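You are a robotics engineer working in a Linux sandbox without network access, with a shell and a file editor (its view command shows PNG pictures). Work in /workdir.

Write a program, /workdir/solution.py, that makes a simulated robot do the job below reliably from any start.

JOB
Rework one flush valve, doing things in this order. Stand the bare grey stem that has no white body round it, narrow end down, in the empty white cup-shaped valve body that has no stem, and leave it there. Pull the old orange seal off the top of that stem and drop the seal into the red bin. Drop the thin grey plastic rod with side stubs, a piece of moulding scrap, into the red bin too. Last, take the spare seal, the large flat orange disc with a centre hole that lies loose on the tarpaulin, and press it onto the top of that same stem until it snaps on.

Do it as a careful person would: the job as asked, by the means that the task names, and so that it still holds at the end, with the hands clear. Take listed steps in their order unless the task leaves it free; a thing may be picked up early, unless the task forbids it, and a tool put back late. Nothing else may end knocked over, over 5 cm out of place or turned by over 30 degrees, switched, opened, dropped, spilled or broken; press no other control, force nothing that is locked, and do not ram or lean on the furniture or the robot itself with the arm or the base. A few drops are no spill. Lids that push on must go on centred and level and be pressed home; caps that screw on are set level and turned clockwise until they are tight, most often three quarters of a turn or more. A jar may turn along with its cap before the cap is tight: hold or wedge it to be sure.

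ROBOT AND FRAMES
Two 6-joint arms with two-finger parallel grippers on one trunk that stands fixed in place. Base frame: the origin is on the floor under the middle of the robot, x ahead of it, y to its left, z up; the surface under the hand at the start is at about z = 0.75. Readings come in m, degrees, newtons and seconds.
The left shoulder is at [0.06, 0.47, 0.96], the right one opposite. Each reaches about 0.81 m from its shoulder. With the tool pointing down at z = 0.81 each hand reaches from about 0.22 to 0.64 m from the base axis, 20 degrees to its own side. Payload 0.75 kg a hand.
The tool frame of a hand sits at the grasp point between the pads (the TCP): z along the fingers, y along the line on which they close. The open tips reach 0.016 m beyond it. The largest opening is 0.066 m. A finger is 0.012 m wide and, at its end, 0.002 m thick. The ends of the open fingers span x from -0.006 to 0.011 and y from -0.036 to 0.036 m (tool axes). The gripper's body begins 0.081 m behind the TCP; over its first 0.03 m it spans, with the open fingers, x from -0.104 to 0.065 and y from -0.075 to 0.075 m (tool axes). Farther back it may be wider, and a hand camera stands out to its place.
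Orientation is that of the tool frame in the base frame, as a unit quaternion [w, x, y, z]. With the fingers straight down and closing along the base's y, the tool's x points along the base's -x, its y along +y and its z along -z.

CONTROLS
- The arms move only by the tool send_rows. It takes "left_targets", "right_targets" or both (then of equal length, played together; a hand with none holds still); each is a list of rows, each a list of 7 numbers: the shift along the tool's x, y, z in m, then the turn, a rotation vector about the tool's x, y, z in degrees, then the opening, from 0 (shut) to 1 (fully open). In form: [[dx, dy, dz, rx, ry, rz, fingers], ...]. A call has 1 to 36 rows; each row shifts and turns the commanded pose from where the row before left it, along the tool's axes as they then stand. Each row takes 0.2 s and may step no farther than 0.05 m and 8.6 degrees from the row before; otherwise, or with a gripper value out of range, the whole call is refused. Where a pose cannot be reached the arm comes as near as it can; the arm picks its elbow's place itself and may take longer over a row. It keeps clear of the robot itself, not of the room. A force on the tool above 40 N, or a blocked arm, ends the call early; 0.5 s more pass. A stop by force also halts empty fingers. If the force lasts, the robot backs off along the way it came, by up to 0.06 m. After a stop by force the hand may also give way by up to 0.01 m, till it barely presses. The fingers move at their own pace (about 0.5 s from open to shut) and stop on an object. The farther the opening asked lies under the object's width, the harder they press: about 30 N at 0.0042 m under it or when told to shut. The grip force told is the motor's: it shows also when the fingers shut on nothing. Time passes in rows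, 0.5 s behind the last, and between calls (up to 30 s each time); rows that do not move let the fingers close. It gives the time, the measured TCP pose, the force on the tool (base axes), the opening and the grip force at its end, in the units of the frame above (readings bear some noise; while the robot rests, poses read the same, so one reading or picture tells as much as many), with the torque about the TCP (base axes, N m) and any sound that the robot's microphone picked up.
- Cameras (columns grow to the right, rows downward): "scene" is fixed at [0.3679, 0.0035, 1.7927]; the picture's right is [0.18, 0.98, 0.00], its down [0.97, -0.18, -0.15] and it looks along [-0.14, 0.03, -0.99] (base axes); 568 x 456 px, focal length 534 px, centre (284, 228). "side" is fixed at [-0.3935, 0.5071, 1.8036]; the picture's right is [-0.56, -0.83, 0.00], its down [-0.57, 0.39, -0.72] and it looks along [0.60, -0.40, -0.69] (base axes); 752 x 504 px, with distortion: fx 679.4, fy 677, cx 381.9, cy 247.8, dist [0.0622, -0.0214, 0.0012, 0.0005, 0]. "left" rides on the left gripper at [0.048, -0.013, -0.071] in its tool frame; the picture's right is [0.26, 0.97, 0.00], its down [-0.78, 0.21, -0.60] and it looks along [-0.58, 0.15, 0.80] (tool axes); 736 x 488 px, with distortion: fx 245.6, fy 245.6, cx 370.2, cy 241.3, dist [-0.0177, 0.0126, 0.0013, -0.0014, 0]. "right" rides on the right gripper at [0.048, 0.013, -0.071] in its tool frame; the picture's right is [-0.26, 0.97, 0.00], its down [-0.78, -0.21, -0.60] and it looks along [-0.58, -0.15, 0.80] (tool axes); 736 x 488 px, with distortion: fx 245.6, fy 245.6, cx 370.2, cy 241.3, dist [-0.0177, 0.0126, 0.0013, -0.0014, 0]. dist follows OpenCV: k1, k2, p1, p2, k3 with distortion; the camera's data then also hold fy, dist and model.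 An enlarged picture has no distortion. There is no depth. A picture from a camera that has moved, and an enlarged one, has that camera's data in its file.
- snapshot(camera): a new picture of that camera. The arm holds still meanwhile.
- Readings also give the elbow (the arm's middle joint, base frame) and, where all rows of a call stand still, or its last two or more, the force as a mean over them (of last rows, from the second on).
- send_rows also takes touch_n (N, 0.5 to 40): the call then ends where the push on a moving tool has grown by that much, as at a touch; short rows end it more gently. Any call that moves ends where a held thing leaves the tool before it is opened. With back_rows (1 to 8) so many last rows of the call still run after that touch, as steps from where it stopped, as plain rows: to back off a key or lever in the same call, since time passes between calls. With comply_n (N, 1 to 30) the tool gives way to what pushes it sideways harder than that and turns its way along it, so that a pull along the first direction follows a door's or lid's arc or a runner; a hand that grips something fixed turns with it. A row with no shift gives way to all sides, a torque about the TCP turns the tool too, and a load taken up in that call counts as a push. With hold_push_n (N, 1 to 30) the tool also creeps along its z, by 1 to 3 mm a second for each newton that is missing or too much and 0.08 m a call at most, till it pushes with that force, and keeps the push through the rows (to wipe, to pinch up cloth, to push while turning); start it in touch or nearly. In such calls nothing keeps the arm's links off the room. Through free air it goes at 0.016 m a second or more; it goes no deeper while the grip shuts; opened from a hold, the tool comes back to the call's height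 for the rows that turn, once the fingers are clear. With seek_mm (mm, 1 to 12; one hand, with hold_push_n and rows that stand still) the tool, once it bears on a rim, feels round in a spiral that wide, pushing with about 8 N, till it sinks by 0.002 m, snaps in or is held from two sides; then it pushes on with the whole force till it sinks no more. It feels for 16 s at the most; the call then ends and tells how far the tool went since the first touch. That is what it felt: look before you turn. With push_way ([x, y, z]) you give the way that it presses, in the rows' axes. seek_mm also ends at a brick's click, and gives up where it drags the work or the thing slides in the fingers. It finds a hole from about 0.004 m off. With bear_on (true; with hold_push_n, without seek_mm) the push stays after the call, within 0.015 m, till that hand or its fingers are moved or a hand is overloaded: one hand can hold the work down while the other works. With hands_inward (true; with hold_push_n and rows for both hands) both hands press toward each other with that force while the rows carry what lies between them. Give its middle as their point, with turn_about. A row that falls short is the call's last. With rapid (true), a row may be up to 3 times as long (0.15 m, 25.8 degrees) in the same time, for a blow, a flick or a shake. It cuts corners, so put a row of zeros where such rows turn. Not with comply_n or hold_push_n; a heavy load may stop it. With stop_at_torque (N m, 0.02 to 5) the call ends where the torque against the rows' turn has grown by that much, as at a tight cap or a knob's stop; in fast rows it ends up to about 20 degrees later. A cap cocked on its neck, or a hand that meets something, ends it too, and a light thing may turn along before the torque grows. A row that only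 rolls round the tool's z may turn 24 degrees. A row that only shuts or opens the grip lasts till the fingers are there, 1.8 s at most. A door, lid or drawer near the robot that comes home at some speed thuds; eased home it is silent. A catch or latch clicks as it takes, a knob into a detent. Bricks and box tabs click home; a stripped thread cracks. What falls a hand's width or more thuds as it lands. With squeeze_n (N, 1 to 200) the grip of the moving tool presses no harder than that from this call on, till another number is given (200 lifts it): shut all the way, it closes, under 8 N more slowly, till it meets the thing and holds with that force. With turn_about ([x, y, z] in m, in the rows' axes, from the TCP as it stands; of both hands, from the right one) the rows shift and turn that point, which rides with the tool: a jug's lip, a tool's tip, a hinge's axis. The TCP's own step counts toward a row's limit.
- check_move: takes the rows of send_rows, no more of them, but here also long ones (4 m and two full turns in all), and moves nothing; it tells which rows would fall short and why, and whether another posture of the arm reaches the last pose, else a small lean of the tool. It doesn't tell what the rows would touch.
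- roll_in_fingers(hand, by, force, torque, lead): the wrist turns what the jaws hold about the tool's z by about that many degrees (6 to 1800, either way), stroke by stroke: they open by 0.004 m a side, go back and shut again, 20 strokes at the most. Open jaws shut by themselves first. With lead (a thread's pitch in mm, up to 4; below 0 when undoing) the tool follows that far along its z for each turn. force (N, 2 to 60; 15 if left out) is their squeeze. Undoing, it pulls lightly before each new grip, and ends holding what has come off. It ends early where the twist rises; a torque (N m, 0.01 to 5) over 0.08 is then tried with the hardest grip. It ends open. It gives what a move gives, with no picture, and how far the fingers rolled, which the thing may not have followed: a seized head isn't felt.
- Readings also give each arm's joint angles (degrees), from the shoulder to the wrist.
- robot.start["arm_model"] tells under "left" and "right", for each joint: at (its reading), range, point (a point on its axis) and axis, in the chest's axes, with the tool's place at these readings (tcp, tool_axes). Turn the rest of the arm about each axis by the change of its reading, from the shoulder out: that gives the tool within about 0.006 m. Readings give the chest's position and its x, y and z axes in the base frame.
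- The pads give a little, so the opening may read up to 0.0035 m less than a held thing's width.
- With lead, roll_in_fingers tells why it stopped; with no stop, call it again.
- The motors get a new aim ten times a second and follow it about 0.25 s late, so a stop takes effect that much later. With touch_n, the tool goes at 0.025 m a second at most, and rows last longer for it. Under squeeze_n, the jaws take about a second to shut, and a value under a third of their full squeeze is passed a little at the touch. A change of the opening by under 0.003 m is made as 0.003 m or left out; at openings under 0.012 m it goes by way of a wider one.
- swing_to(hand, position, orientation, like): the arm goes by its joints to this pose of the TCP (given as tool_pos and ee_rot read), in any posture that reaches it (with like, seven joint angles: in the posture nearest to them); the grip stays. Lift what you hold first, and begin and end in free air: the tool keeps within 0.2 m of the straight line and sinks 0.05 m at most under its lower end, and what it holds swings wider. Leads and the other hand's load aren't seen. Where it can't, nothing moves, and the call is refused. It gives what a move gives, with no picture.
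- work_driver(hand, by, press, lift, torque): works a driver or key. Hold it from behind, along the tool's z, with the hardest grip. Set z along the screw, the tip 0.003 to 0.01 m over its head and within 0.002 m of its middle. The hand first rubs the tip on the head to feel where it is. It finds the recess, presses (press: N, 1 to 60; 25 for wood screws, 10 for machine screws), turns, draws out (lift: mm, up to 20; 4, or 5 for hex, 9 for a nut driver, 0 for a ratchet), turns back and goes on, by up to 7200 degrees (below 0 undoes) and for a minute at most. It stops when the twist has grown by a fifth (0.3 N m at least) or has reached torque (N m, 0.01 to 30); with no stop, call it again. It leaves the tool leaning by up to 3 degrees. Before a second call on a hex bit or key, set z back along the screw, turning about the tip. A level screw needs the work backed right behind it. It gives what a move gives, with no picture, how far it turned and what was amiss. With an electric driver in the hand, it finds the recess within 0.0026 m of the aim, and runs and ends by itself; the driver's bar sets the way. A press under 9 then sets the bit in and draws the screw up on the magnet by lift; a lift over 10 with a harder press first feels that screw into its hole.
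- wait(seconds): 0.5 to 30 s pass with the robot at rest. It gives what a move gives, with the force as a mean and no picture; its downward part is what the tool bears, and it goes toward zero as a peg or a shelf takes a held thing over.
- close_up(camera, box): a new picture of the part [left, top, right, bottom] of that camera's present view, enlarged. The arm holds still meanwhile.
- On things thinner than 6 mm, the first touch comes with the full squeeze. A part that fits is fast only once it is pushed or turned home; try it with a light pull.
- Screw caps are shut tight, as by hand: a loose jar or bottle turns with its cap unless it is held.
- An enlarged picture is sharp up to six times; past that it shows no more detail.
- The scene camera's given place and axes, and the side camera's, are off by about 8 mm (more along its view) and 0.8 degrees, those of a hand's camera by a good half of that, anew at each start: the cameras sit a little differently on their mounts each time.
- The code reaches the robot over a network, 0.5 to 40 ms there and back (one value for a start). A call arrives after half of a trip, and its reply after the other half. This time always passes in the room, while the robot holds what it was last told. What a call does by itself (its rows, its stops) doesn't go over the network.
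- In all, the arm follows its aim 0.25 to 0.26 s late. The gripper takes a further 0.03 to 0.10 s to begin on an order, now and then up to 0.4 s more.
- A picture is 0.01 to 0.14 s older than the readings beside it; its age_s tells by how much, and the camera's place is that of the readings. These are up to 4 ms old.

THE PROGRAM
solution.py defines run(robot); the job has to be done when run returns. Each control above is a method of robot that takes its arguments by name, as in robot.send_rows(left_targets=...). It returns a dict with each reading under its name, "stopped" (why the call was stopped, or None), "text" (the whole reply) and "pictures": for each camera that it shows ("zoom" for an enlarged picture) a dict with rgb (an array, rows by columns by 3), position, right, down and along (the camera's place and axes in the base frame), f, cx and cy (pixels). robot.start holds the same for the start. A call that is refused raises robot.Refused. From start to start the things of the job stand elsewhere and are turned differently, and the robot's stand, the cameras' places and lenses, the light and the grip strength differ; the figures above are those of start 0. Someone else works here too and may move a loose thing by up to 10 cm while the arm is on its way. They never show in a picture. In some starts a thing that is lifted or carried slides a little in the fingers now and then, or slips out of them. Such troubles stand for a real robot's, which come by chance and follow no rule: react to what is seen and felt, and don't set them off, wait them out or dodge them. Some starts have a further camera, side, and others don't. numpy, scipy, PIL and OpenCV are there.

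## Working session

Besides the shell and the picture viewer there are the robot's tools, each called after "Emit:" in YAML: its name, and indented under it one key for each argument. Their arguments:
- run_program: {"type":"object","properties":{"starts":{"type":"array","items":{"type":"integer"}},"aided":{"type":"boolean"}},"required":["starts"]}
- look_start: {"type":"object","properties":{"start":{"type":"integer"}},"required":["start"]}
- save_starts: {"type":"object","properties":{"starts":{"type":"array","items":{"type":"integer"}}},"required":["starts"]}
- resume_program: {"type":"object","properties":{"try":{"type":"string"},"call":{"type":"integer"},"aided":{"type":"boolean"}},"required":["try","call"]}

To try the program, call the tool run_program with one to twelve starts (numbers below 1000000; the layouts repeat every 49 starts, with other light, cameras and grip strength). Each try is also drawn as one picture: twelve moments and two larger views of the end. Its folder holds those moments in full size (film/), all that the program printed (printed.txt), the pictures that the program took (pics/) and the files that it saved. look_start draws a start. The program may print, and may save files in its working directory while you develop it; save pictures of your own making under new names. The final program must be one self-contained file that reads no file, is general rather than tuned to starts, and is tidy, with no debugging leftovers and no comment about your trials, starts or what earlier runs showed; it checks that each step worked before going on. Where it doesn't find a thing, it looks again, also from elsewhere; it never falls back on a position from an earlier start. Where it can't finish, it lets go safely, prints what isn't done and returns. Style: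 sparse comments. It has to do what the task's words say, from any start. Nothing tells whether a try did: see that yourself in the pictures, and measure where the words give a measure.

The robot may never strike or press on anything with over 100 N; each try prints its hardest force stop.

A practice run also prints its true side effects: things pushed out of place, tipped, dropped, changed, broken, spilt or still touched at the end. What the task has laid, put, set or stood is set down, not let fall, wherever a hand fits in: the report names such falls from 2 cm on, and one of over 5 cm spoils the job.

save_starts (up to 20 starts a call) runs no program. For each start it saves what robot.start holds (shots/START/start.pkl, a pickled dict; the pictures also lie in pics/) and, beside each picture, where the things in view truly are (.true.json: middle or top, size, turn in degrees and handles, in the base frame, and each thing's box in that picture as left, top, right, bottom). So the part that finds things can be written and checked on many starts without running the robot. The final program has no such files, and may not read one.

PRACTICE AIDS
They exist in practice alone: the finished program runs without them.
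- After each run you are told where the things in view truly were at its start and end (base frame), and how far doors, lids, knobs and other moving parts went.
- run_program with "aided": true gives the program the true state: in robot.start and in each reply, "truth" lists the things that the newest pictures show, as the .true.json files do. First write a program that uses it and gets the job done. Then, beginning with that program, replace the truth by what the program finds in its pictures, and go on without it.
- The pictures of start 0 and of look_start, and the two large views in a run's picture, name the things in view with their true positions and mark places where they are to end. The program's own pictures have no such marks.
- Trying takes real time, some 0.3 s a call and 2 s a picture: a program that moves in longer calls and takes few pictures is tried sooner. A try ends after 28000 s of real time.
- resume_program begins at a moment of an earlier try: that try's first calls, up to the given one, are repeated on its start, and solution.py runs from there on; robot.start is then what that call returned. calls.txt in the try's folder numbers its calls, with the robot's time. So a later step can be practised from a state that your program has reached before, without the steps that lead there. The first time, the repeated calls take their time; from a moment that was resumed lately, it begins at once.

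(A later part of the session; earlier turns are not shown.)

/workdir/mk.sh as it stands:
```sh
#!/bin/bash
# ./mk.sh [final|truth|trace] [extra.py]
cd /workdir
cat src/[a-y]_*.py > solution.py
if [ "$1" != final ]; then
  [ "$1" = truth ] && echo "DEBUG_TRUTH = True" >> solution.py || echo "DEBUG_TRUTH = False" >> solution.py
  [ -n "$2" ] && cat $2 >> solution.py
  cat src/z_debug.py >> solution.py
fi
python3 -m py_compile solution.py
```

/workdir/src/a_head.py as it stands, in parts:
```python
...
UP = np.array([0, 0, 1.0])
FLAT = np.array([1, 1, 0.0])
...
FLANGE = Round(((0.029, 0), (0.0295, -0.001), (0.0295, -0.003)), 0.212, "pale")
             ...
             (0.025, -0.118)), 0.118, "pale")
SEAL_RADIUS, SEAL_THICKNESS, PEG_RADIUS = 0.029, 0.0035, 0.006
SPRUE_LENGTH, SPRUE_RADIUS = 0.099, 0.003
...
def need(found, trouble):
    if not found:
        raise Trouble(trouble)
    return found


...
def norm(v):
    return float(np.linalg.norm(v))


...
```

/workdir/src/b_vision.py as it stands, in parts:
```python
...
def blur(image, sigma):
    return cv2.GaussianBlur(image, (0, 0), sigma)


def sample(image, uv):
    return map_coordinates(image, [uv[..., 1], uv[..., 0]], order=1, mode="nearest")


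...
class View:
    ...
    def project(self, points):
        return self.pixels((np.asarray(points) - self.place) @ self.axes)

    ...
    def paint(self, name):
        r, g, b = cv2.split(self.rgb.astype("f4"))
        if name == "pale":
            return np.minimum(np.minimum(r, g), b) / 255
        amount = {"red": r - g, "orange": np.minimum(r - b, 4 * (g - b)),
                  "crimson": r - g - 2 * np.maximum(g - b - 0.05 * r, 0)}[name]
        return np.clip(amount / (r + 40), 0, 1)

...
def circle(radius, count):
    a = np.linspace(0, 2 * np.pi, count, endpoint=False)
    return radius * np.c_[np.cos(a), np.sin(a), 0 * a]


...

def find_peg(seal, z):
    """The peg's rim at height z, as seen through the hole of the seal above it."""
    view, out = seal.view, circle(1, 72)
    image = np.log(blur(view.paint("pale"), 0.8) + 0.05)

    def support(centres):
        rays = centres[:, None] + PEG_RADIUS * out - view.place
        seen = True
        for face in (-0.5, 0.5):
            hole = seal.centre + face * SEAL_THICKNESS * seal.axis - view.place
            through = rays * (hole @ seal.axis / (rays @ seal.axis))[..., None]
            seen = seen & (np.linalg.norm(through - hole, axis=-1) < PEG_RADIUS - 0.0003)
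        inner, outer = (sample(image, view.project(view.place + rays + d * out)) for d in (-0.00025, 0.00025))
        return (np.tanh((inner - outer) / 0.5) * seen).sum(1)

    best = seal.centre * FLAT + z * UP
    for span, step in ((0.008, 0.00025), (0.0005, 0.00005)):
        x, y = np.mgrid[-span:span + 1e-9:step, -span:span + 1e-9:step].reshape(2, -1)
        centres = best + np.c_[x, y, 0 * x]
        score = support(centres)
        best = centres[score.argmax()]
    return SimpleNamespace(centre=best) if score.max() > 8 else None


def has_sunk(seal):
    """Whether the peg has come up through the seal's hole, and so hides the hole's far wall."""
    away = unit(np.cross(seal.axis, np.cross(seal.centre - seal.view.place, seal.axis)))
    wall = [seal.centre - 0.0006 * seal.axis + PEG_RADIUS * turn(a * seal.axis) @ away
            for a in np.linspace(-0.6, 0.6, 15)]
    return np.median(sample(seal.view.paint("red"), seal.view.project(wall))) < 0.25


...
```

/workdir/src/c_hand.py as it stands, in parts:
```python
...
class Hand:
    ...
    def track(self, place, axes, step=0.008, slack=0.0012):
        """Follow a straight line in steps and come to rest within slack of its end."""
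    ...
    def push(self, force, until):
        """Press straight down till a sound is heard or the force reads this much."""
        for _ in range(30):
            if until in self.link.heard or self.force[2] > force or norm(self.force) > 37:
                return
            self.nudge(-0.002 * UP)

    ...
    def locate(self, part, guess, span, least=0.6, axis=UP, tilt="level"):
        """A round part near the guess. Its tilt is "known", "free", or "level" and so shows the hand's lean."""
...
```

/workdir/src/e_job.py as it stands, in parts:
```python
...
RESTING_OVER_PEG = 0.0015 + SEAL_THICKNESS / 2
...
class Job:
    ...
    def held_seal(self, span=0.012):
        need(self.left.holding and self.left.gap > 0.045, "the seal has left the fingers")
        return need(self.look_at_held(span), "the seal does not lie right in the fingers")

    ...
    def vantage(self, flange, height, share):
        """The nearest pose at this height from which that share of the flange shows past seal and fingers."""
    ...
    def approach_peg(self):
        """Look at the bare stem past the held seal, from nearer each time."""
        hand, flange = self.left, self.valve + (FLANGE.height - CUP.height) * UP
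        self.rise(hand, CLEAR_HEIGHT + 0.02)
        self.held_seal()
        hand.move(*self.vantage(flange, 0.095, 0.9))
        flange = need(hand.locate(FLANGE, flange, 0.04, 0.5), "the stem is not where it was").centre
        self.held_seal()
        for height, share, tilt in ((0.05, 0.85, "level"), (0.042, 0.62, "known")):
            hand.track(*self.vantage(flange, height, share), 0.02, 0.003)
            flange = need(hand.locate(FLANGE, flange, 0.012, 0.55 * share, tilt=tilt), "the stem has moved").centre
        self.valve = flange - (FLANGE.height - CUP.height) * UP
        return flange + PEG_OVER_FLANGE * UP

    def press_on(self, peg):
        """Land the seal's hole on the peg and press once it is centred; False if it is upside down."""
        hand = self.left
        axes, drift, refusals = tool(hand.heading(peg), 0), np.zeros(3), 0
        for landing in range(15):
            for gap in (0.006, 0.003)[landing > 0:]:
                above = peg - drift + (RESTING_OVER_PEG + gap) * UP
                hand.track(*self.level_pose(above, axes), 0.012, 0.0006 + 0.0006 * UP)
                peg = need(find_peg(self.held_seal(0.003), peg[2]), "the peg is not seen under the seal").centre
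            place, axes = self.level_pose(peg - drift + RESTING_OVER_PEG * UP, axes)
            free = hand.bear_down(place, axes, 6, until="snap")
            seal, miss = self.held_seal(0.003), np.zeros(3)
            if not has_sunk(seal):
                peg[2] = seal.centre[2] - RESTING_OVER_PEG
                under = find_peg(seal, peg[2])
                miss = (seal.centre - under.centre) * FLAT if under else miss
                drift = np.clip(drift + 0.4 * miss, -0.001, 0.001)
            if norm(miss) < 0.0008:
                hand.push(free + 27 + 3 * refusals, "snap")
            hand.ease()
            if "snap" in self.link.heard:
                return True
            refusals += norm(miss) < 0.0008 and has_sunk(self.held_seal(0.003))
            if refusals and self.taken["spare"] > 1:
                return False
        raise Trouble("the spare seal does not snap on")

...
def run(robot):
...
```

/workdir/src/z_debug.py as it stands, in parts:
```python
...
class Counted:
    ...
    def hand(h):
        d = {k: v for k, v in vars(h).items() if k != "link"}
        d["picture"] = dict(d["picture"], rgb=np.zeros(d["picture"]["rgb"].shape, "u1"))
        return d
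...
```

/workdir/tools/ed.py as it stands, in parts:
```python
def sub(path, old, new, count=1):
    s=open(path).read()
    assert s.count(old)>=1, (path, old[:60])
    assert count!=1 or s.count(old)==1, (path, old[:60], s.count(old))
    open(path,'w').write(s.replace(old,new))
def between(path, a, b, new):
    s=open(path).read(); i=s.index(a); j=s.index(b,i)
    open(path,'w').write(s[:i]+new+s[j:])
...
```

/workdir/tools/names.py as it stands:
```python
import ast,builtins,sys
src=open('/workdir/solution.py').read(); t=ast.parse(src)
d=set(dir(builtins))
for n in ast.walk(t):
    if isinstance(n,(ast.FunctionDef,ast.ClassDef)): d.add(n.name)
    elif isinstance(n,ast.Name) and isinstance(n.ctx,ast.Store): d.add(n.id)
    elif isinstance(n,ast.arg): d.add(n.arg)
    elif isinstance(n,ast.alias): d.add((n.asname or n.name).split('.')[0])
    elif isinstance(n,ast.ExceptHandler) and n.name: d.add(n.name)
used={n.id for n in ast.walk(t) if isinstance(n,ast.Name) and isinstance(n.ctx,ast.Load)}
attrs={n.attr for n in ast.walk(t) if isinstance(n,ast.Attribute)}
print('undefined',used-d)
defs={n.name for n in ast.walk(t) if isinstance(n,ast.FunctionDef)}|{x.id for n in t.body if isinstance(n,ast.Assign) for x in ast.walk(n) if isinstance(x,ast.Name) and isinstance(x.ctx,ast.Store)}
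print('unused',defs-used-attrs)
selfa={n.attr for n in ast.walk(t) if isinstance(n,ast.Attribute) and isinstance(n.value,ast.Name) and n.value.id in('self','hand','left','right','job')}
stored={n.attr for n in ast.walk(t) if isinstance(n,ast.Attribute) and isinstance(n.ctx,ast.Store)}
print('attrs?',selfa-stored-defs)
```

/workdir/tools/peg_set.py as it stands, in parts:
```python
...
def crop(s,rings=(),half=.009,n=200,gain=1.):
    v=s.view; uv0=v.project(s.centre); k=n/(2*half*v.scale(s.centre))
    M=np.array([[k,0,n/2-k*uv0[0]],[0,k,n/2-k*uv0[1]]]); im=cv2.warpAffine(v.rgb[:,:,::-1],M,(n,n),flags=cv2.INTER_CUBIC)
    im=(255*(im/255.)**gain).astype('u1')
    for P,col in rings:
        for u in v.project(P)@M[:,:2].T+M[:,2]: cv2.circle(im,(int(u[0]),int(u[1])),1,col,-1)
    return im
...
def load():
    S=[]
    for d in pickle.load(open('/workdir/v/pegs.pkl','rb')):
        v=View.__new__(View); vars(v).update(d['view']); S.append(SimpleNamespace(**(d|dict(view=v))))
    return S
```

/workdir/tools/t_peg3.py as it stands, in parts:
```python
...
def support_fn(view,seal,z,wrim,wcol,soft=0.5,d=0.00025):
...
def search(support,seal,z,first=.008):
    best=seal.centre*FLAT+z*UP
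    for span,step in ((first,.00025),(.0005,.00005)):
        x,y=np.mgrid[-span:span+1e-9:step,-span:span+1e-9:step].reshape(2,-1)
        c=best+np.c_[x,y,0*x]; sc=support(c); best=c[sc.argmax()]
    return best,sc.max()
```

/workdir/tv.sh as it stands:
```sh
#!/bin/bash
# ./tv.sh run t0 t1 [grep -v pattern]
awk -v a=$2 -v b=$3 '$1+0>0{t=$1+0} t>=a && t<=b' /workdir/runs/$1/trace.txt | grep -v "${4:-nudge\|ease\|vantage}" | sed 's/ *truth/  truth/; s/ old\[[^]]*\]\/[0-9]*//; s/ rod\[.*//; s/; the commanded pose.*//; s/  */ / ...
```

View /workdir/v/peg_new.png

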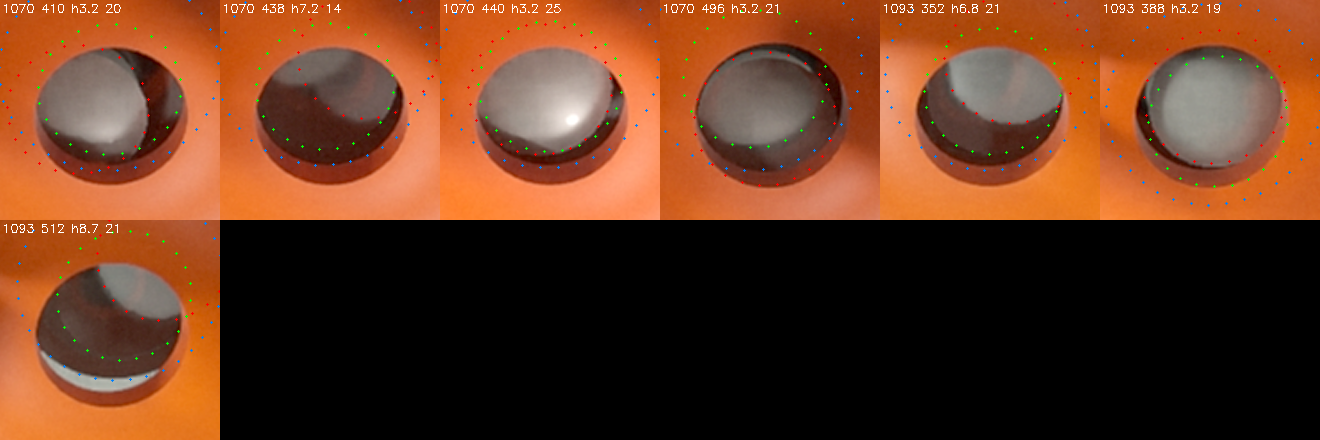

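```bash
cd /workdir && python3 - <<'E'
from tools.ed import *
between(V,'def find_peg(seal, z):','def has_sunk(seal):','''def find_peg(seal, z):
    """The peg's top at height z, from its rim and its dark collar as seen through the seal's hole."""
    view, out = seal.view, circle(1, 72)
    image = np.log(blur(view.paint("pale"), 0.8) + 0.05)

    def contrast(centres, radius, margin):
        rays = centres[:, None] + radius * out - view.place
        seen = True
        for face in (-0.5, 0.5):
            hole = seal.centre + face * SEAL_THICKNESS * seal.axis - view.place
            through = rays * (hole @ seal.axis / (rays @ seal.axis))[..., None]
            seen = seen & (np.linalg.norm(through - hole, axis=-1) < PEG_RADIUS - margin)
        inner, outer = (sample(image, view.project(view.place + rays + d * out)) for d in (-0.00025, 0.00025))
        return (np.tanh((inner - outer) / 0.4) * seen).sum(1)

    best = seal.centre * FLAT + z * UP
    for span, step in ((0.008, 0.00025), (0.0005, 0.00005)):
        x, y = np.mgrid[-span:span + 1e-9:step, -span:span + 1e-9:step].reshape(2, -1)
        centres = best + np.c_[x, y, 0 * x]
        score = (contrast(centres, PEG_RADIUS, 0.0003) - 1.5 * contrast(centres - 0.0035 * UP, COLLAR_RADIUS, 0.0007)
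                 - 700 * np.linalg.norm((centres - seal.centre) * FLAT, axis=1))
        best = centres[score.argmax()]
    return SimpleNamespace(centre=best) if score.max() > 8 else None


''')
sub(A,'SEAL_RADIUS, SEAL_THICKNESS, PEG_RADIUS = 0.029, 0.0035, 0.006','SEAL_RADIUS, SEAL_THICKNESS = 0.029, 0.0035\nPEG_RADIUS, COLLAR_RADIUS = 0.006, 0.0095')
E
cat tools/ed.py | head -20; cat tools/env2.py | head -20
python3 - <<'E'
from tools.t_peg3 import *
S=load(); tiles=[]
last={}
for s in S:
    m=re.findall(r'-?\d+\.?\d*',s.said)
    if 'sunk' in s.said: continue
    if len(m)>=3: last[s.run]=s.centre[2]+float(m[2])/1000
    z=last.get(s.run,s.centre[2]-.0085)
    a,sa=search(support_fn(s.view,s,z,1,1),s,z)
    b=find_peg(s,z)
    b=b.centre if b else a+1
    if norm(a-b)>.0005:
        im=crop(s,[(a+circle(.006,24),(0,0,255)),(b+circle(.006,24),(0,255,0)),(b-.0035*UP+circle(.0095,36),(255,128,0))],n=220,gain=.7)
        cv2.putText(im,f'{s.run[-4:]} {s.t:.0f} h{(s.centre[2]-z)*1e3:.1f}',(2,12),0,.4,(255,255,255),1)
        tiles.append(im)
print(len(tiles))
while len(tiles)%6: tiles.append(tiles[0]*0)
cv2.imwrite('v/peg_new.png',np.vstack([np.hstack(tiles[i:i+6]) for i in range(0,len(tiles),6)]))
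E
```

```text
def sub(path, old, new, count=1):
    s=open(path).read()
    assert s.count(old)>=1, (path, old[:60])
    assert count!=1 or s.count(old)==1, (path, old[:60], s.count(old))
    open(path,'w').write(s.replace(old,new))
def between(path, a, b, new):
    s=open(path).read(); i=s.index(a); j=s.index(b,i)
    open(path,'w').write(s[:i]+new+s[j:])
A,V,H,P,J,Z=['/workdir/src/'+n+'.py' for n in ('a_head','b_vision','c_hand','d_plan','e_job','z_debug')]
import os,json,pickle,glob,sys
sys.path.insert(0,'/workdir')
for _f in sorted(glob.glob('/workdir/src/[a-y]_*.py')): exec(open(_f).read())
np.set_printoptions(precision=4,suppress=True,linewidth=200)
from tools.spr import things
def loadpic(path):
    d=json.load(open(path.replace('.png','.json'))); d['rgb']=cv2.imread(path)[:,:,::-1].copy()
    for k in ('position','right','down','along'): d[k]=np.array(d[k])
    return d
def draw(v,*uvs):
    im=v.rgb[:,:,::-1].copy()
    for uv in uvs:
        for u in np.reshape(uv,(-1,2)): cv2.circle(im,(int(round(u[0]*8)),int(round(u[1]*8))),8,(0,255,0),-1,cv2.LINE_AA,3)
    return im
def sheet(ims,out='v/g.png',nc=5,w=380,h=330):
    T=[]
    for im in ims:
        s=min(w/im.shape[1],h/im.shape[0]); im=cv2.resize(im,None,fx=s,fy=s,interpolation=cv2.INTER_AREA); c=np.zeros((h+1,w+1,3),'u1'); c[:im.shape[0],:im.shape[1]]=im; T.append(c)
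    while len(T)%nc: T.append(T[0]*0)
    cv2.imwrite(out,np.vstack([np.hstack(T[i:i+nc]) for i in range(0,len(T),nc)]))
4
```

View /workdir/v/peg_new.png

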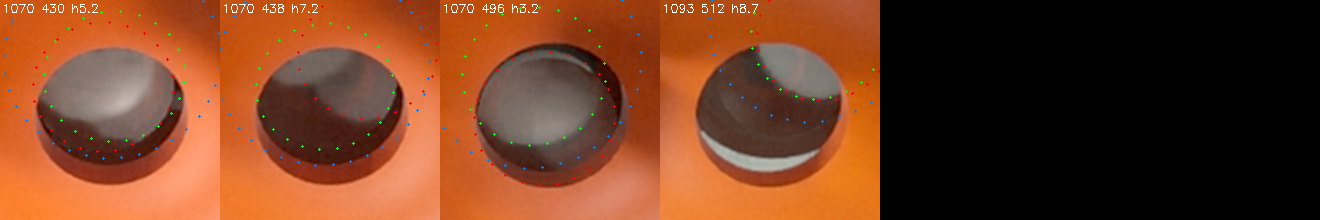

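```bash
cd /workdir && cat runs/04[23]_*/trace.txt | grep "locate" | grep -v "SEAL " | python3 -c "
import sys,re,collections,numpy as np
D=collections.defaultdict(list)
for l in sys.stdin:
    m=re.search(r'locate (\w+).* n \[ *(\S+) +(\S+?) *\] fit (\S+)',l)
    if m: D[m[1]].append((np.hypot(float(m[2]),float(m[3])),float(m[4])))
for k,v in D.items():
    v=np.array(v); print(k,len(v),'fit pct',np.percentile(v[:,1],[0,5,25,50]).round(2),'tilt pct',np.percentile(v[:,0],[50,90,100]).round(1)); print('   ',[tuple(x.round(2)) for x in v if x[1]<.68 and x[0]>1.5])
" | sed 's/np.float64//g'; grep -h "FLANGE" runs/043_start1093/trace.txt | cut -c1-130
```

```text
CUP 140 fit pct [0.38 0.42 0.49 0.58] tilt pct [0.  1.9 4.1]
    []
SEAL_FROM_BELOW 49 fit pct [0.57 0.6  0.69 0.82] tilt pct [0.4 2.9 5.1]
    [((3.85), (0.59)), ((2.3), (0.57)), ((5.03), (0.63)), ((5.15), (0.61))]
FLANGE 125 fit pct [0.42 0.53 0.74 0.85] tilt pct [0.6 2.4 6.5]
    [((1.84), (0.66)), ((6.5), (0.49))]
SPARE 42 fit pct [1. 1. 1. 1.] tilt pct [0.5 1.5 2.1]
    []
 191.6 L locate FLANGE [0.3326 0.2019 0.9654] d [1.4 0.6 0.2] n [ 1.1 -2.2] fit 0.89
 193.2 L locate FLANGE [0.333  0.2037 0.9655] d [0.5 1.7 0. ] n [0.5 0.5] fit 0.92
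 197.8 L locate FLANGE [0.3318 0.2037 0.9654] d [-1.3 -0.  -0.1] n [ 0.4 -0.3] fit 0.88
 199.3 L locate FLANGE [0.3309 0.2034 0.9652] d [-0.8 -0.3 -0.2] n [ 0.1 -0.1] fit 0.72
 214.5 L locate FLANGE [0.347  0.2261 0.9681] d [0.1 0.6 0.5] n [-0.2  0.7] fit 0.60
 229.4 L locate FLANGE [0.3503 0.2228 0.9655] d [ 1.8 -1.6  0. ] n [-0.7 -0.1] fit 0.89
 324.6 L locate FLANGE [0.3447 0.2212 0.9663] d [-5.6 -1.6  0.8] n [-1.5 -0.5] fit 0.88
 330.5 L locate FLANGE [0.3407 0.2129 0.9615] d [-4.  -8.4 -4.8] n [-0.  -6.5] fit 0.49
 335.3 L locate FLANGE [0.3443 0.2165 0.9631] d [3.6 3.6 1.6] n [0. 0.] fit 0.63
 502.5 L locate FLANGE [0.3475 0.223  0.9644] d [3.2 6.5 1.3] n [0.8 6.5] fit 0.76
 506.6 L locate FLANGE [0.3473 0.2229 0.965 ] d [-0.2 -0.1  0.7] n [-0.4  0.4] fit 0.90
 509.6 L locate FLANGE [0.3466 0.224  0.9654] d [-0.7  1.2  0.4] n [0. 0.] fit 0.68
```

```bash
cd /workdir && python3 - <<'E'
from tools.ed import *
sub(J,'''        for height, share, tilt in ((0.05, 0.85, "level"), (0.042, 0.62, "known")):
            hand.track(*self.vantage(flange, height, share), 0.02, 0.003)
            flange = need(hand.locate(FLANGE, flange, 0.012, 0.55 * share, tilt=tilt), "the stem has moved").centre
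''','''        for height, share in ((0.05, 0.85), (0.042, 0.62)):
            hand.track(*self.vantage(flange, height, share), 0.02, 0.003)
            found = share > 0.8 and hand.locate(FLANGE, flange, 0.012, 0.65)
            found = found or hand.locate(FLANGE, flange, 0.012, 0.55 * share, tilt="known")
            flange = need(found, "the stem has moved").centre
''')
sub(J,'''            seal, miss = self.held_seal(0.003), np.zeros(3)
            if not has_sunk(seal):
                peg[2] = seal.centre[2] - RESTING_OVER_PEG
                under = find_peg(seal, peg[2])
                miss = (seal.centre - under.centre) * FLAT if under else miss
                drift = np.clip(drift + 0.4 * miss, -0.001, 0.001)
            if norm(miss) < 0.0008:
''','''            peg, miss = self.off_peg(peg)
            if 0.0008 < norm(miss) < 0.0025:
                hand.push(free + 14, "snap")
                miss = self.off_peg(peg)[1]
            drift = np.clip(drift + 0.4 * miss, -0.001, 0.001)
            if norm(miss) < 0.0008:
''')
sub(J,'''    def press_on(self, peg):
''','''    def off_peg(self, peg):
        """With the seal borne down: the peg at the height felt, and how far the seal lies off its middle."""
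        seal = self.held_seal(0.003)
        if has_sunk(seal):
            return peg, np.zeros(3)
        peg = peg * FLAT + (seal.centre[2] - RESTING_OVER_PEG) * UP
        under = find_peg(seal, peg[2]) or seal
        return peg, (seal.centre - under.centre) * FLAT

    def press_on(self, peg):
''')
E
cat src/z_debug.py | head -120; ./mk.sh trace
```

```text
# ---- development tracing
np.set_printoptions(precision=4, suppress=True, linewidth=220)
TR = {}
def _t(h): return f"{h.link.readings['time']:6.1f} {h.side[0].upper()}"
def _mm(v): return np.round(np.asarray(v) * 1e3, 1)
_call = Link.call
def call(s, control, **k):
    o = _call(s, control, **k)
    for t in o.get("truth") or []: TR[t["name"]] = t
    for l in o["text"].split("\n"):
        if l.startswith("heard") or (o.get("stopped") and not l.startswith(("left", "right", "chest", "time"))): print(f"{s.readings['time']:6.1f}   TEXT call {s.robot.n}", l[:300])
    return o
Link.call = call
def wrap(cls, name, after):
    f = getattr(cls, name)
    def g(s, *a, **k):
        r = f(s, *a, **k); after(s, r, *a, **k); return r
    setattr(cls, name, g)
def truth(robot):
    o = robot.snapshot(camera=CAMS[-1])
    for t in o.get("truth") or []: TR[t["name"]] = t
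    if o.get("truth"): print("         truth", *[f"{k}{TR[n]['centre']}/{TR[n]['tilt']}" for k, n in (("stem", "pull-out valve stem"), ("cup", "take-apart flush valve"), ("old", "orange seal"), ("spare", "spare seal"), ("rod", "plastic sprue")) if n in TR])
def pname(p): return [k for k in ("SEAL", "SEAL_FROM_BELOW", "SPARE", "FLANGE", "CUP") if globals()[k] is p][0]
wrap(Hand, "locate", lambda s, r, part, guess, *a, **k: print(_t(s), "locate", pname(part), *((r.centre, "d", _mm(r.centre - guess), "n", np.degrees(r.axis[:2]).round(1), f"fit {r.fit:.2f}") if r else ("NONE", guess))))
wrap(Hand, "track", lambda s, r, place, *a, **k: print(_t(s), "track", place, "err", _mm(s.place - place), "off", _mm(s.aim - s.place), "F", s.force))
wrap(Hand, "fingers", lambda s, r, g: print(_t(s), "fingers", g, s.gap, s.place, "F", s.force))
LOUD = [0]
wrap(Hand, "nudge", lambda s, r, d, *a: LOUD[0] and print(_t(s), "   nudge", _mm(d), "at", _mm(s.place), "F", s.force))
def loud(cls, name):
    f = getattr(cls, name)
    def g(*a, **k):
        LOUD[0] += 1
        try: return f(*a, **k)
        finally: LOUD[0] -= 1
    setattr(cls, name, g)
loud(Hand, "push")
_hs = has_sunk
def has_sunk(seal):
    r = _hs(seal); r and print("          sunk")
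    return r
_fp = find_peg
def find_peg(seal, z):
    r = _fp(seal, z)
    print("          peg", None if r is None else _mm(r.centre - seal.centre))
    return r
wrap(Hand, "bear_down", lambda s, r, c, *a, **k: print(_t(s), "bear", "at", _mm(s.place - c), "free", r, "F", s.force, "off", _mm(s.aim - s.place)))
wrap(Hand, "ease", lambda s, r, *a: print(_t(s), "ease", s.place, "F", s.force))
wrap(Hand, "calibrate", lambda s, r: print(_t(s), "mount", s.mount.place, round(s.mount.fit, 2)))
wrap(Hand, "swing", lambda s, r, *a: print(_t(s), "swing", s.place, s.link.readings[s.side + "_joint angles"]))
wrap(Job, "glance", lambda s, r, *a, **k: print(_t(s.left), "glance", *[f"{n}{t and t.centre}" for n, t in zip(a, r)]))
wrap(Job, "vantage", lambda s, r, f, *a: print(_t(s.left), "vantage", _mm(r[0] + r[1] @ s.held.offset - f)))
wrap(Job, "let_go_top", lambda s, r, *a: print(_t(s.left), "let go"))
wrap(Job, "recover", lambda s, r: print(_t(s.left), "recovered at call", s.link.robot.n, "load", s.load))
wrap(Job, "locate_sprue", lambda s, r, rod, *a: print(_t(s.left), "sprue", r.centre, "d", _mm(r.centre - rod.centre), f"len {r.length:.4f} ang {degrees_between(r.axis, rod.axis):.1f}"))
wrap(Room, "choose", lambda s, r, h, *a: print(_t(h), "grasp", f"clear {r.clearance:.3f} cost {r.cost:.2f} gap {r.gap:.3f} z", r.axes[:, 2], "y", r.axes[:, 1], "entry", _mm(r.entry - r.place)))
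if DEBUG_TRUTH:
    for _n in ("insert", "slide_valve", "hold_float", "withdraw_right", "seated", "leave", "recover", "turn_over"):
        wrap(Job, _n, lambda s, r, *a, **k: truth(s.link.robot))
import pickle, base64, zlib, copy
CAMS = []
class Counted:
    def __init__(s, robot, n=0): s._r, s.n, s.start, s.Refused = robot, n, robot.start, robot.Refused
    def __getattr__(s, k):
        f = getattr(s._r, k)
        def g(**a):
            s.n += 1
            return f(**a)
        return g
def _state(job):
    def hand(h):
        d = {k: v for k, v in vars(h).items() if k != "link"}
        d["picture"] = dict(d["picture"], rgb=np.zeros(d["picture"]["rgb"].shape, "u1"))
        return d
    d = {k: hand(v) if isinstance(v, Hand) else v for k, v in vars(job).items() if k != "link"}
    d["readings"] = {k: v for k, v in job.link.readings.items() if k != "pictures"}
    return d
STEPS = ["prepare", "stand_stem", "pull_seal", "bin_seal", "slide_home", "bin_sprue", "fit_spare"]
def _save(job, name, file):
    open(f"state_{file}.txt", "w").write(f"RESUME = ({name!r}, {job.link.robot.n}, {base64.b64encode(zlib.compress(pickle.dumps(_state(job))))!r})\n")
DONE = []
def checkpoint(name):
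    def after(job, r, *a, **k):
        CAMS[:] = job.cameras; DONE[:] = [name]
        print(f"== {name} done at call {job.link.robot.n}, {job.link.readings['time']:.0f} s")
        _save(job, name, name)
    wrap(Job, name, after)
for _n in STEPS: checkpoint(_n)
wrap(Job, "recover", lambda job, r: _save(job, DONE[0], f"call{job.link.robot.n}"))
if "RESUME" in globals():
    DONE[:] = [RESUME[0]]
    def _init(job, robot):
        d = pickle.loads(zlib.decompress(base64.b64decode(RESUME[2])))
        job.link = Link(robot); job.link.readings = d.pop("readings")
        for k in ("left", "right"):
            h = Hand.__new__(Hand); vars(h).update(d[k], link=job.link); d[k] = h
        vars(job).update(d); job.taken = Counter(job.taken); CAMS[:] = job.cameras
    Job.__init__ = _init
    for _n in STEPS[:STEPS.index(RESUME[0]) + 1]: setattr(Job, _n, lambda s: None)
_run = run
def run(robot):
    import sys, traceback, builtins
    class Tee:
        def __init__(s): s.f = open("trace.txt", "w"); s.last = []
        def write(s, t): s.f.write(t); s.f.flush(); s.last.append(t)
        def flush(s): pass
    out, sys.stdout = sys.stdout, Tee()
    try: _run(Counted(robot, RESUME[1] if 'RESUME' in globals() else 0))
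    except Exception: print(traceback.format_exc())
    finally:
        t, sys.stdout = sys.stdout, out
        L = "".join(t.last).strip().split("\n")
        print("\n".join([l for l in L if l.startswith(("Trouble", "Not", "Done"))] + L[-1:])[-900:])
```

```bash
cd /workdir && ./mk.sh truth runs/030_start983/state_call386.txt && python3 tools/names.py
```

```text
undefined set()
unused {'__getattr__'}
attrs? set()
```

Emit:
resume_program:
  try: "030_start983"
  call: 386
  aided: true

```text
start 983: the program ran to its end; ended at 566 s after 291 calls; force stops 0; side effects: none; picture: runs/044_start983/film.png
truly, at the start (base frame, m): pull-out valve stem middle [0.43, 0.08, 0.869], turned -90.0 degrees; take-apart flush valve middle [0.35, 0.22, 0.809], turned -90.0 degrees; orange seal middle [0.43, 0.08, 0.985], turned -90.0 degrees; reject bin middle [0.32, -0.17, 0.812], turned 0.0 degrees; plastic sprue middle [0.252, 0.022, 0.753], turned -112.0 degrees; rubber washer middle [0.527, -0.113, 0.79], turned 25.0 degrees; rubber washer middle [0.507, -0.136, 0.778], turned 122.0 degrees; rubber washer middle [0.538, -0.104, 0.789], turned 144.0 degrees; rubber washer middle [0.514, -0.142, 0.778], turned 87.0 degrees; rubber washer middle [0.521, -0.152, 0.779], turned 82.0 degrees; rubber washer middle [0.527, -0.16, 0.779], turned -179.0 degrees; rubber washer middle [0.536, -0.173, 0.778], turned -121.0 degrees; rubber washer middle [0.589, -0.134, 0.806], turned -51.0 degrees; rubber washer middle [0.562, -0.139, 0.774], turned -118.0 degrees; rubber washer middle [0.548, -0.183, 0.776], turned -64.0 degrees; rubber washer middle [0.562, -0.101, 0.753], turned -99.0 degrees
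truly, at the end (base frame, m): pull-out valve stem middle [0.347, 0.222, 0.869], turned -84.0 degrees; take-apart flush valve middle [0.347, 0.223, 0.809], turned -95.0 degrees; orange seal middle [0.304, -0.141, 0.756], turned -108.0 degrees; reject bin middle [0.32, -0.17, 0.812], turned 0.0 degrees; plastic sprue middle [0.274, -0.08, 0.757], turned 146.0 degrees; spare seal middle [0.347, 0.222, 0.985], turned -1.0 degrees; finished flush valve middle [0.428, 0.627, 0.809], turned -170.0 degrees; valve stem middle [0.423, 0.621, 0.807], slid to 0.0015 (shut 0.0, open -0.032); rubber washer middle [0.43, 0.744, 0.87], turned -111.0 degrees; valve base middle [0.433, 0.743, 0.872], turned -111.0 degrees; valve base middle [0.482, 0.698, 0.837], turned -170.0 degrees; rubber washer middle [0.48, 0.695, 0.836], turned -170.0 degrees; valve base middle [0.547, -0.347, 0.784], turned 131.0 degrees
truly, parts that move: valve stem slides from 0 (shut) to -32 (open) mm: 1.5 at the start, -7.3 to 1.5 on the way, 1.5 at the end
Trouble: the spare seal was upside down.
Done.
Done.
```

```bash
cd /workdir && ./tv.sh 044_start983 0 600 "nudge\|ease\|vantage\|track" | head -90
```

```text
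 330.0 L glance spare[0.2918 0.4297 0.752 ]
 330.0 L glance bare stem[0.3418 0.2213 0.962 ]
 330.0 L grasp clear 0.030 cost 0.05 gap 0.066 z [ 0. 0. -1.] y [-0.0905 0.9959 0. ] entry [ 0. 0. 274.]
 337.9 L locate SPARE [0.2972 0.4326 0.7533] d [5.4 2.9 1.3] n [0. 0.6] fit 1.00
 341.8 L locate SPARE [0.2958 0.4326 0.7524] d [-1.4 -0. -0.9] n [-0.7 -0.4] fit 1.00
 344.0 L locate SPARE [0.2956 0.4325 0.7523] d [-0.2 -0.1 -0.1] n [-0. -0.3] fit 1.00
 349.9 L bear at [ 0.2 -0.5 0.2] free 8.7 F [-2.1 -0.8 15.6] off [-5.8 2.8 -5.7]
 352.2 L fingers 0 0.0564 [0.2944 0.4338 0.7665] F [3.9 1.1 0.1]
 truth stem[0.347, 0.223, 0.869]/0 cup[0.346, 0.223, 0.809]/0 spare[0.298, 0.433, 1.025]/179
 365.0 L locate SEAL [0.2988 0.4308 1.0692] d [ 1.3 1.6 -0.1] n [-1.8 0.4] fit 0.91
 369.2 L locate FLANGE [0.3484 0.2219 0.9628] d [-0.3 2.6 -1.4] n [ 1.4 -0.6] fit 0.75
 369.2 L locate SEAL [0.3791 0.1956 1.0595] d [ 0.1 -0.1 -0. ] n [-1.5 0.1] fit 0.93
 374.8 L locate FLANGE [0.3467 0.2218 0.9632] d [-1.6 -0.1 0.4] n [-1.2 -0.2] fit 0.73
 377.1 L locate FLANGE [0.3454 0.221 0.9636] d [-1.3 -0.8 0.4] n [0. 0.] fit 0.51
 380.6 L locate SEAL [0.3451 0.2205 0.9979] d [-0. 0. 0.] n [-0.2 0.2] fit 0.90
 peg [-0.2 0.2 -9.6]
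 392.5 L locate SEAL [0.3454 0.2211 0.9957] d [ 0. -0. -0.] n [ 0.1 -0. ] fit 0.91
 peg [-0.5 0. -7.4]
 397.9 L bear at [ 0.7 -1.6 -5.5] free 4 F [ 9.6 -8.3 16.1] off [-2. 2. -5.6]
 397.9 L locate SEAL [0.3456 0.2195 0.9861] d [-0. 0. 0.] n [-0.3 0.3] fit 0.92
 sunk
 405.2 L locate SEAL [0.3442 0.2208 0.9859] d [-0. 0. 0.2] n [0.4 0.3] fit 0.93
 sunk
 406.6 L fingers 1 0.0657 [0.3417 0.2235 0.9935] F [-8.2 7.1 -2.8]
 411.1 L let go
 415.2 L locate SEAL [0.3498 0.2225 0.9855] d [ 4.4 1.5 -1.1] n [1.1 2.5] fit 1.00
 418.1 L locate SEAL [0.3472 0.2222 0.9871] d [-2.6 -0.3 1.6] n [-2. -0.2] fit 1.00
 421.8 L locate SEAL [0.3473 0.2217 0.9873] d [ 0.1 -0.4 0.2] n [ 0.3 -0.1] fit 1.00
 426.3 L fingers 0 0.0567 [0.3517 0.2242 0.9912] F [10. -4. -0.3]
 truth stem[0.346, 0.223, 0.869]/1 cup[0.346, 0.223, 0.809]/0 spare[0.347, 0.221, 1.035]/180
 430.3 L grasp clear 0.080 cost 5.01 gap 0.066 z [-0.1032 -0.7359 -0.6691] y [ 0.9903 -0.1389 0. ] entry [ 0. 0. 273.3]
 451.0 L bear at [ 0.3 -0.5 -1. ] free 6.9 F [-20.2 1.4 13.1] off [ 2.2 2.5 -5.3]
 468.8 L fingers 1.0 0.0657 [0.4792 0.3299 0.7709] F [8.8 3.2 2.2]
 truth stem[0.346, 0.223, 0.869]/1 cup[0.346, 0.223, 0.809]/0 spare[0.477, 0.331, 0.752]/0
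 truth stem[0.346, 0.223, 0.869]/1 cup[0.346, 0.223, 0.809]/0 spare[0.477, 0.331, 0.752]/0
Trouble: the spare seal was upside down.
 481.6 L fingers 1 0.066 [0.4793 0.3009 1.041 ] F [ 0.4 0.3 -9.2]
 truth stem[0.346, 0.223, 0.869]/1 cup[0.346, 0.223, 0.809]/0 spare[0.477, 0.331, 0.752]/0
 481.6 L recovered at call 571 load None
 truth stem[0.346, 0.223, 0.869]/1 cup[0.346, 0.223, 0.809]/0 spare[0.477, 0.331, 0.752]/0
 485.6 L glance spare[0.473 0.328 0.752]
 485.6 L glance bare stem[0.34 0.2212 0.962 ]
 485.6 L grasp clear 0.048 cost 0.00 gap 0.066 z [ 0. 0. -1.] y [0.3248 0.9458 0. ] entry [ 0. 0. 274.]
 494.0 L locate SPARE [0.4787 0.3294 0.7528] d [5.7 1.4 0.8] n [ 1.1 -1.6] fit 1.00
 498.7 L locate SPARE [0.4772 0.3303 0.7524] d [-1.5 0.9 -0.4] n [-0.4 0.3] fit 1.00
 501.1 L locate SPARE [0.4769 0.3306 0.7521] d [-0.3 0.2 -0.3] n [-0.2 -0.1] fit 1.00
 508.0 L bear at [-1. 0. 0.] free 6.0 F [-6.1 3.2 13.8] off [-1.8 0.7 -8.1]
 511.7 L fingers 0 0.0567 [0.4772 0.3301 0.7665] F [ 3.9 -1.6 0.8]
 truth stem[0.346, 0.223, 0.869]/1 cup[0.346, 0.223, 0.809]/0 spare[0.478, 0.327, 1.025]/1
 525.2 L locate SEAL [0.4776 0.3265 1.0666] d [ 0. -0.2 0.2] n [-2.5 1. ] fit 0.99
 528.4 L locate FLANGE [0.3436 0.2211 0.9637] d [-1.8 0.1 0.1] n [-0.3 -0.9] fit 0.74
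 528.4 L locate SEAL [0.3749 0.1851 1.0514] d [-0. -0.1 0. ] n [ 1.2 -0. ] fit 0.97
 531.6 L locate FLANGE [0.345 0.2216 0.9632] d [ 1.4 0.5 -0.4] n [0.2 0.2] fit 0.69
 534.9 L locate FLANGE [0.3429 0.222 0.964 ] d [-2.2 0.4 0.8] n [0. 0.] fit 0.53
 537.4 L locate SEAL [0.3427 0.222 0.9982] d [ 0. 0.1 -0.3] n [-0.3 0.5] fit 0.90
 peg [-0.2 -1.3 -9.4]
 541.4 L locate SEAL [0.3424 0.2203 0.9953] d [-0. -0. 0.] n [-0. 0.1] fit 0.91
 peg [ 0.4 0.7 -6.5]
 546.0 L bear at [ 2. -1.9 -1.8] free 4 F [ 4.9 -5.4 14.6] off [-0.2 2.2 -6.2]
 546.0 L locate SEAL [0.345 0.2189 0.9903] d [ 0. -0. 0.] n [-0.5 0.5] fit 0.89
 peg [ 3.2 1.2 -3.2]
 548.5 L locate SEAL [0.3433 0.2216 0.9927] d [-0. -0. -0.] n [ 0.1 -0.1] fit 0.91
 peg [ 1.8 -1. -5.7]
 552.4 L bear at [ 2.5 -1.5 -3.2] free 4 F [ 8.2 -8.4 11.4] off [-0.4 2.5 -1.4]
 552.4 L locate SEAL [0.3487 0.2195 0.9871] d [-0. -0. 0.] n [-0.4 0.3] fit 0.90
 sunk
 555.4 TEXT call 663 heard: snap
 557.5 L fingers 1 0.066 [0.3476 0.2204 1.0005] F [-4.5 1.7 0.1]
 562.0 L let go
 563.5 L locate SEAL [0.3452 0.2207 0.9861] d [ 2.3 -1.3 -0.9] n [0.4 0.9] fit 1.00
 563.5 L locate CUP [0.3447 0.2215 0.8704] d [-0.4 0.9 1.2] n [0. 0.] fit 0.53
 truth stem[0.347, 0.222, 0.869]/0 cup[0.347, 0.223, 0.809]/0 spare[0.347, 0.222, 0.985]/0
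== fit_spare done at call 676, 564 s
Done.
```

```bash
cd /workdir && ./mk.sh trace && rm -rf old/src_044 && cp -r src old/src_044
```

```text
(no output)
```

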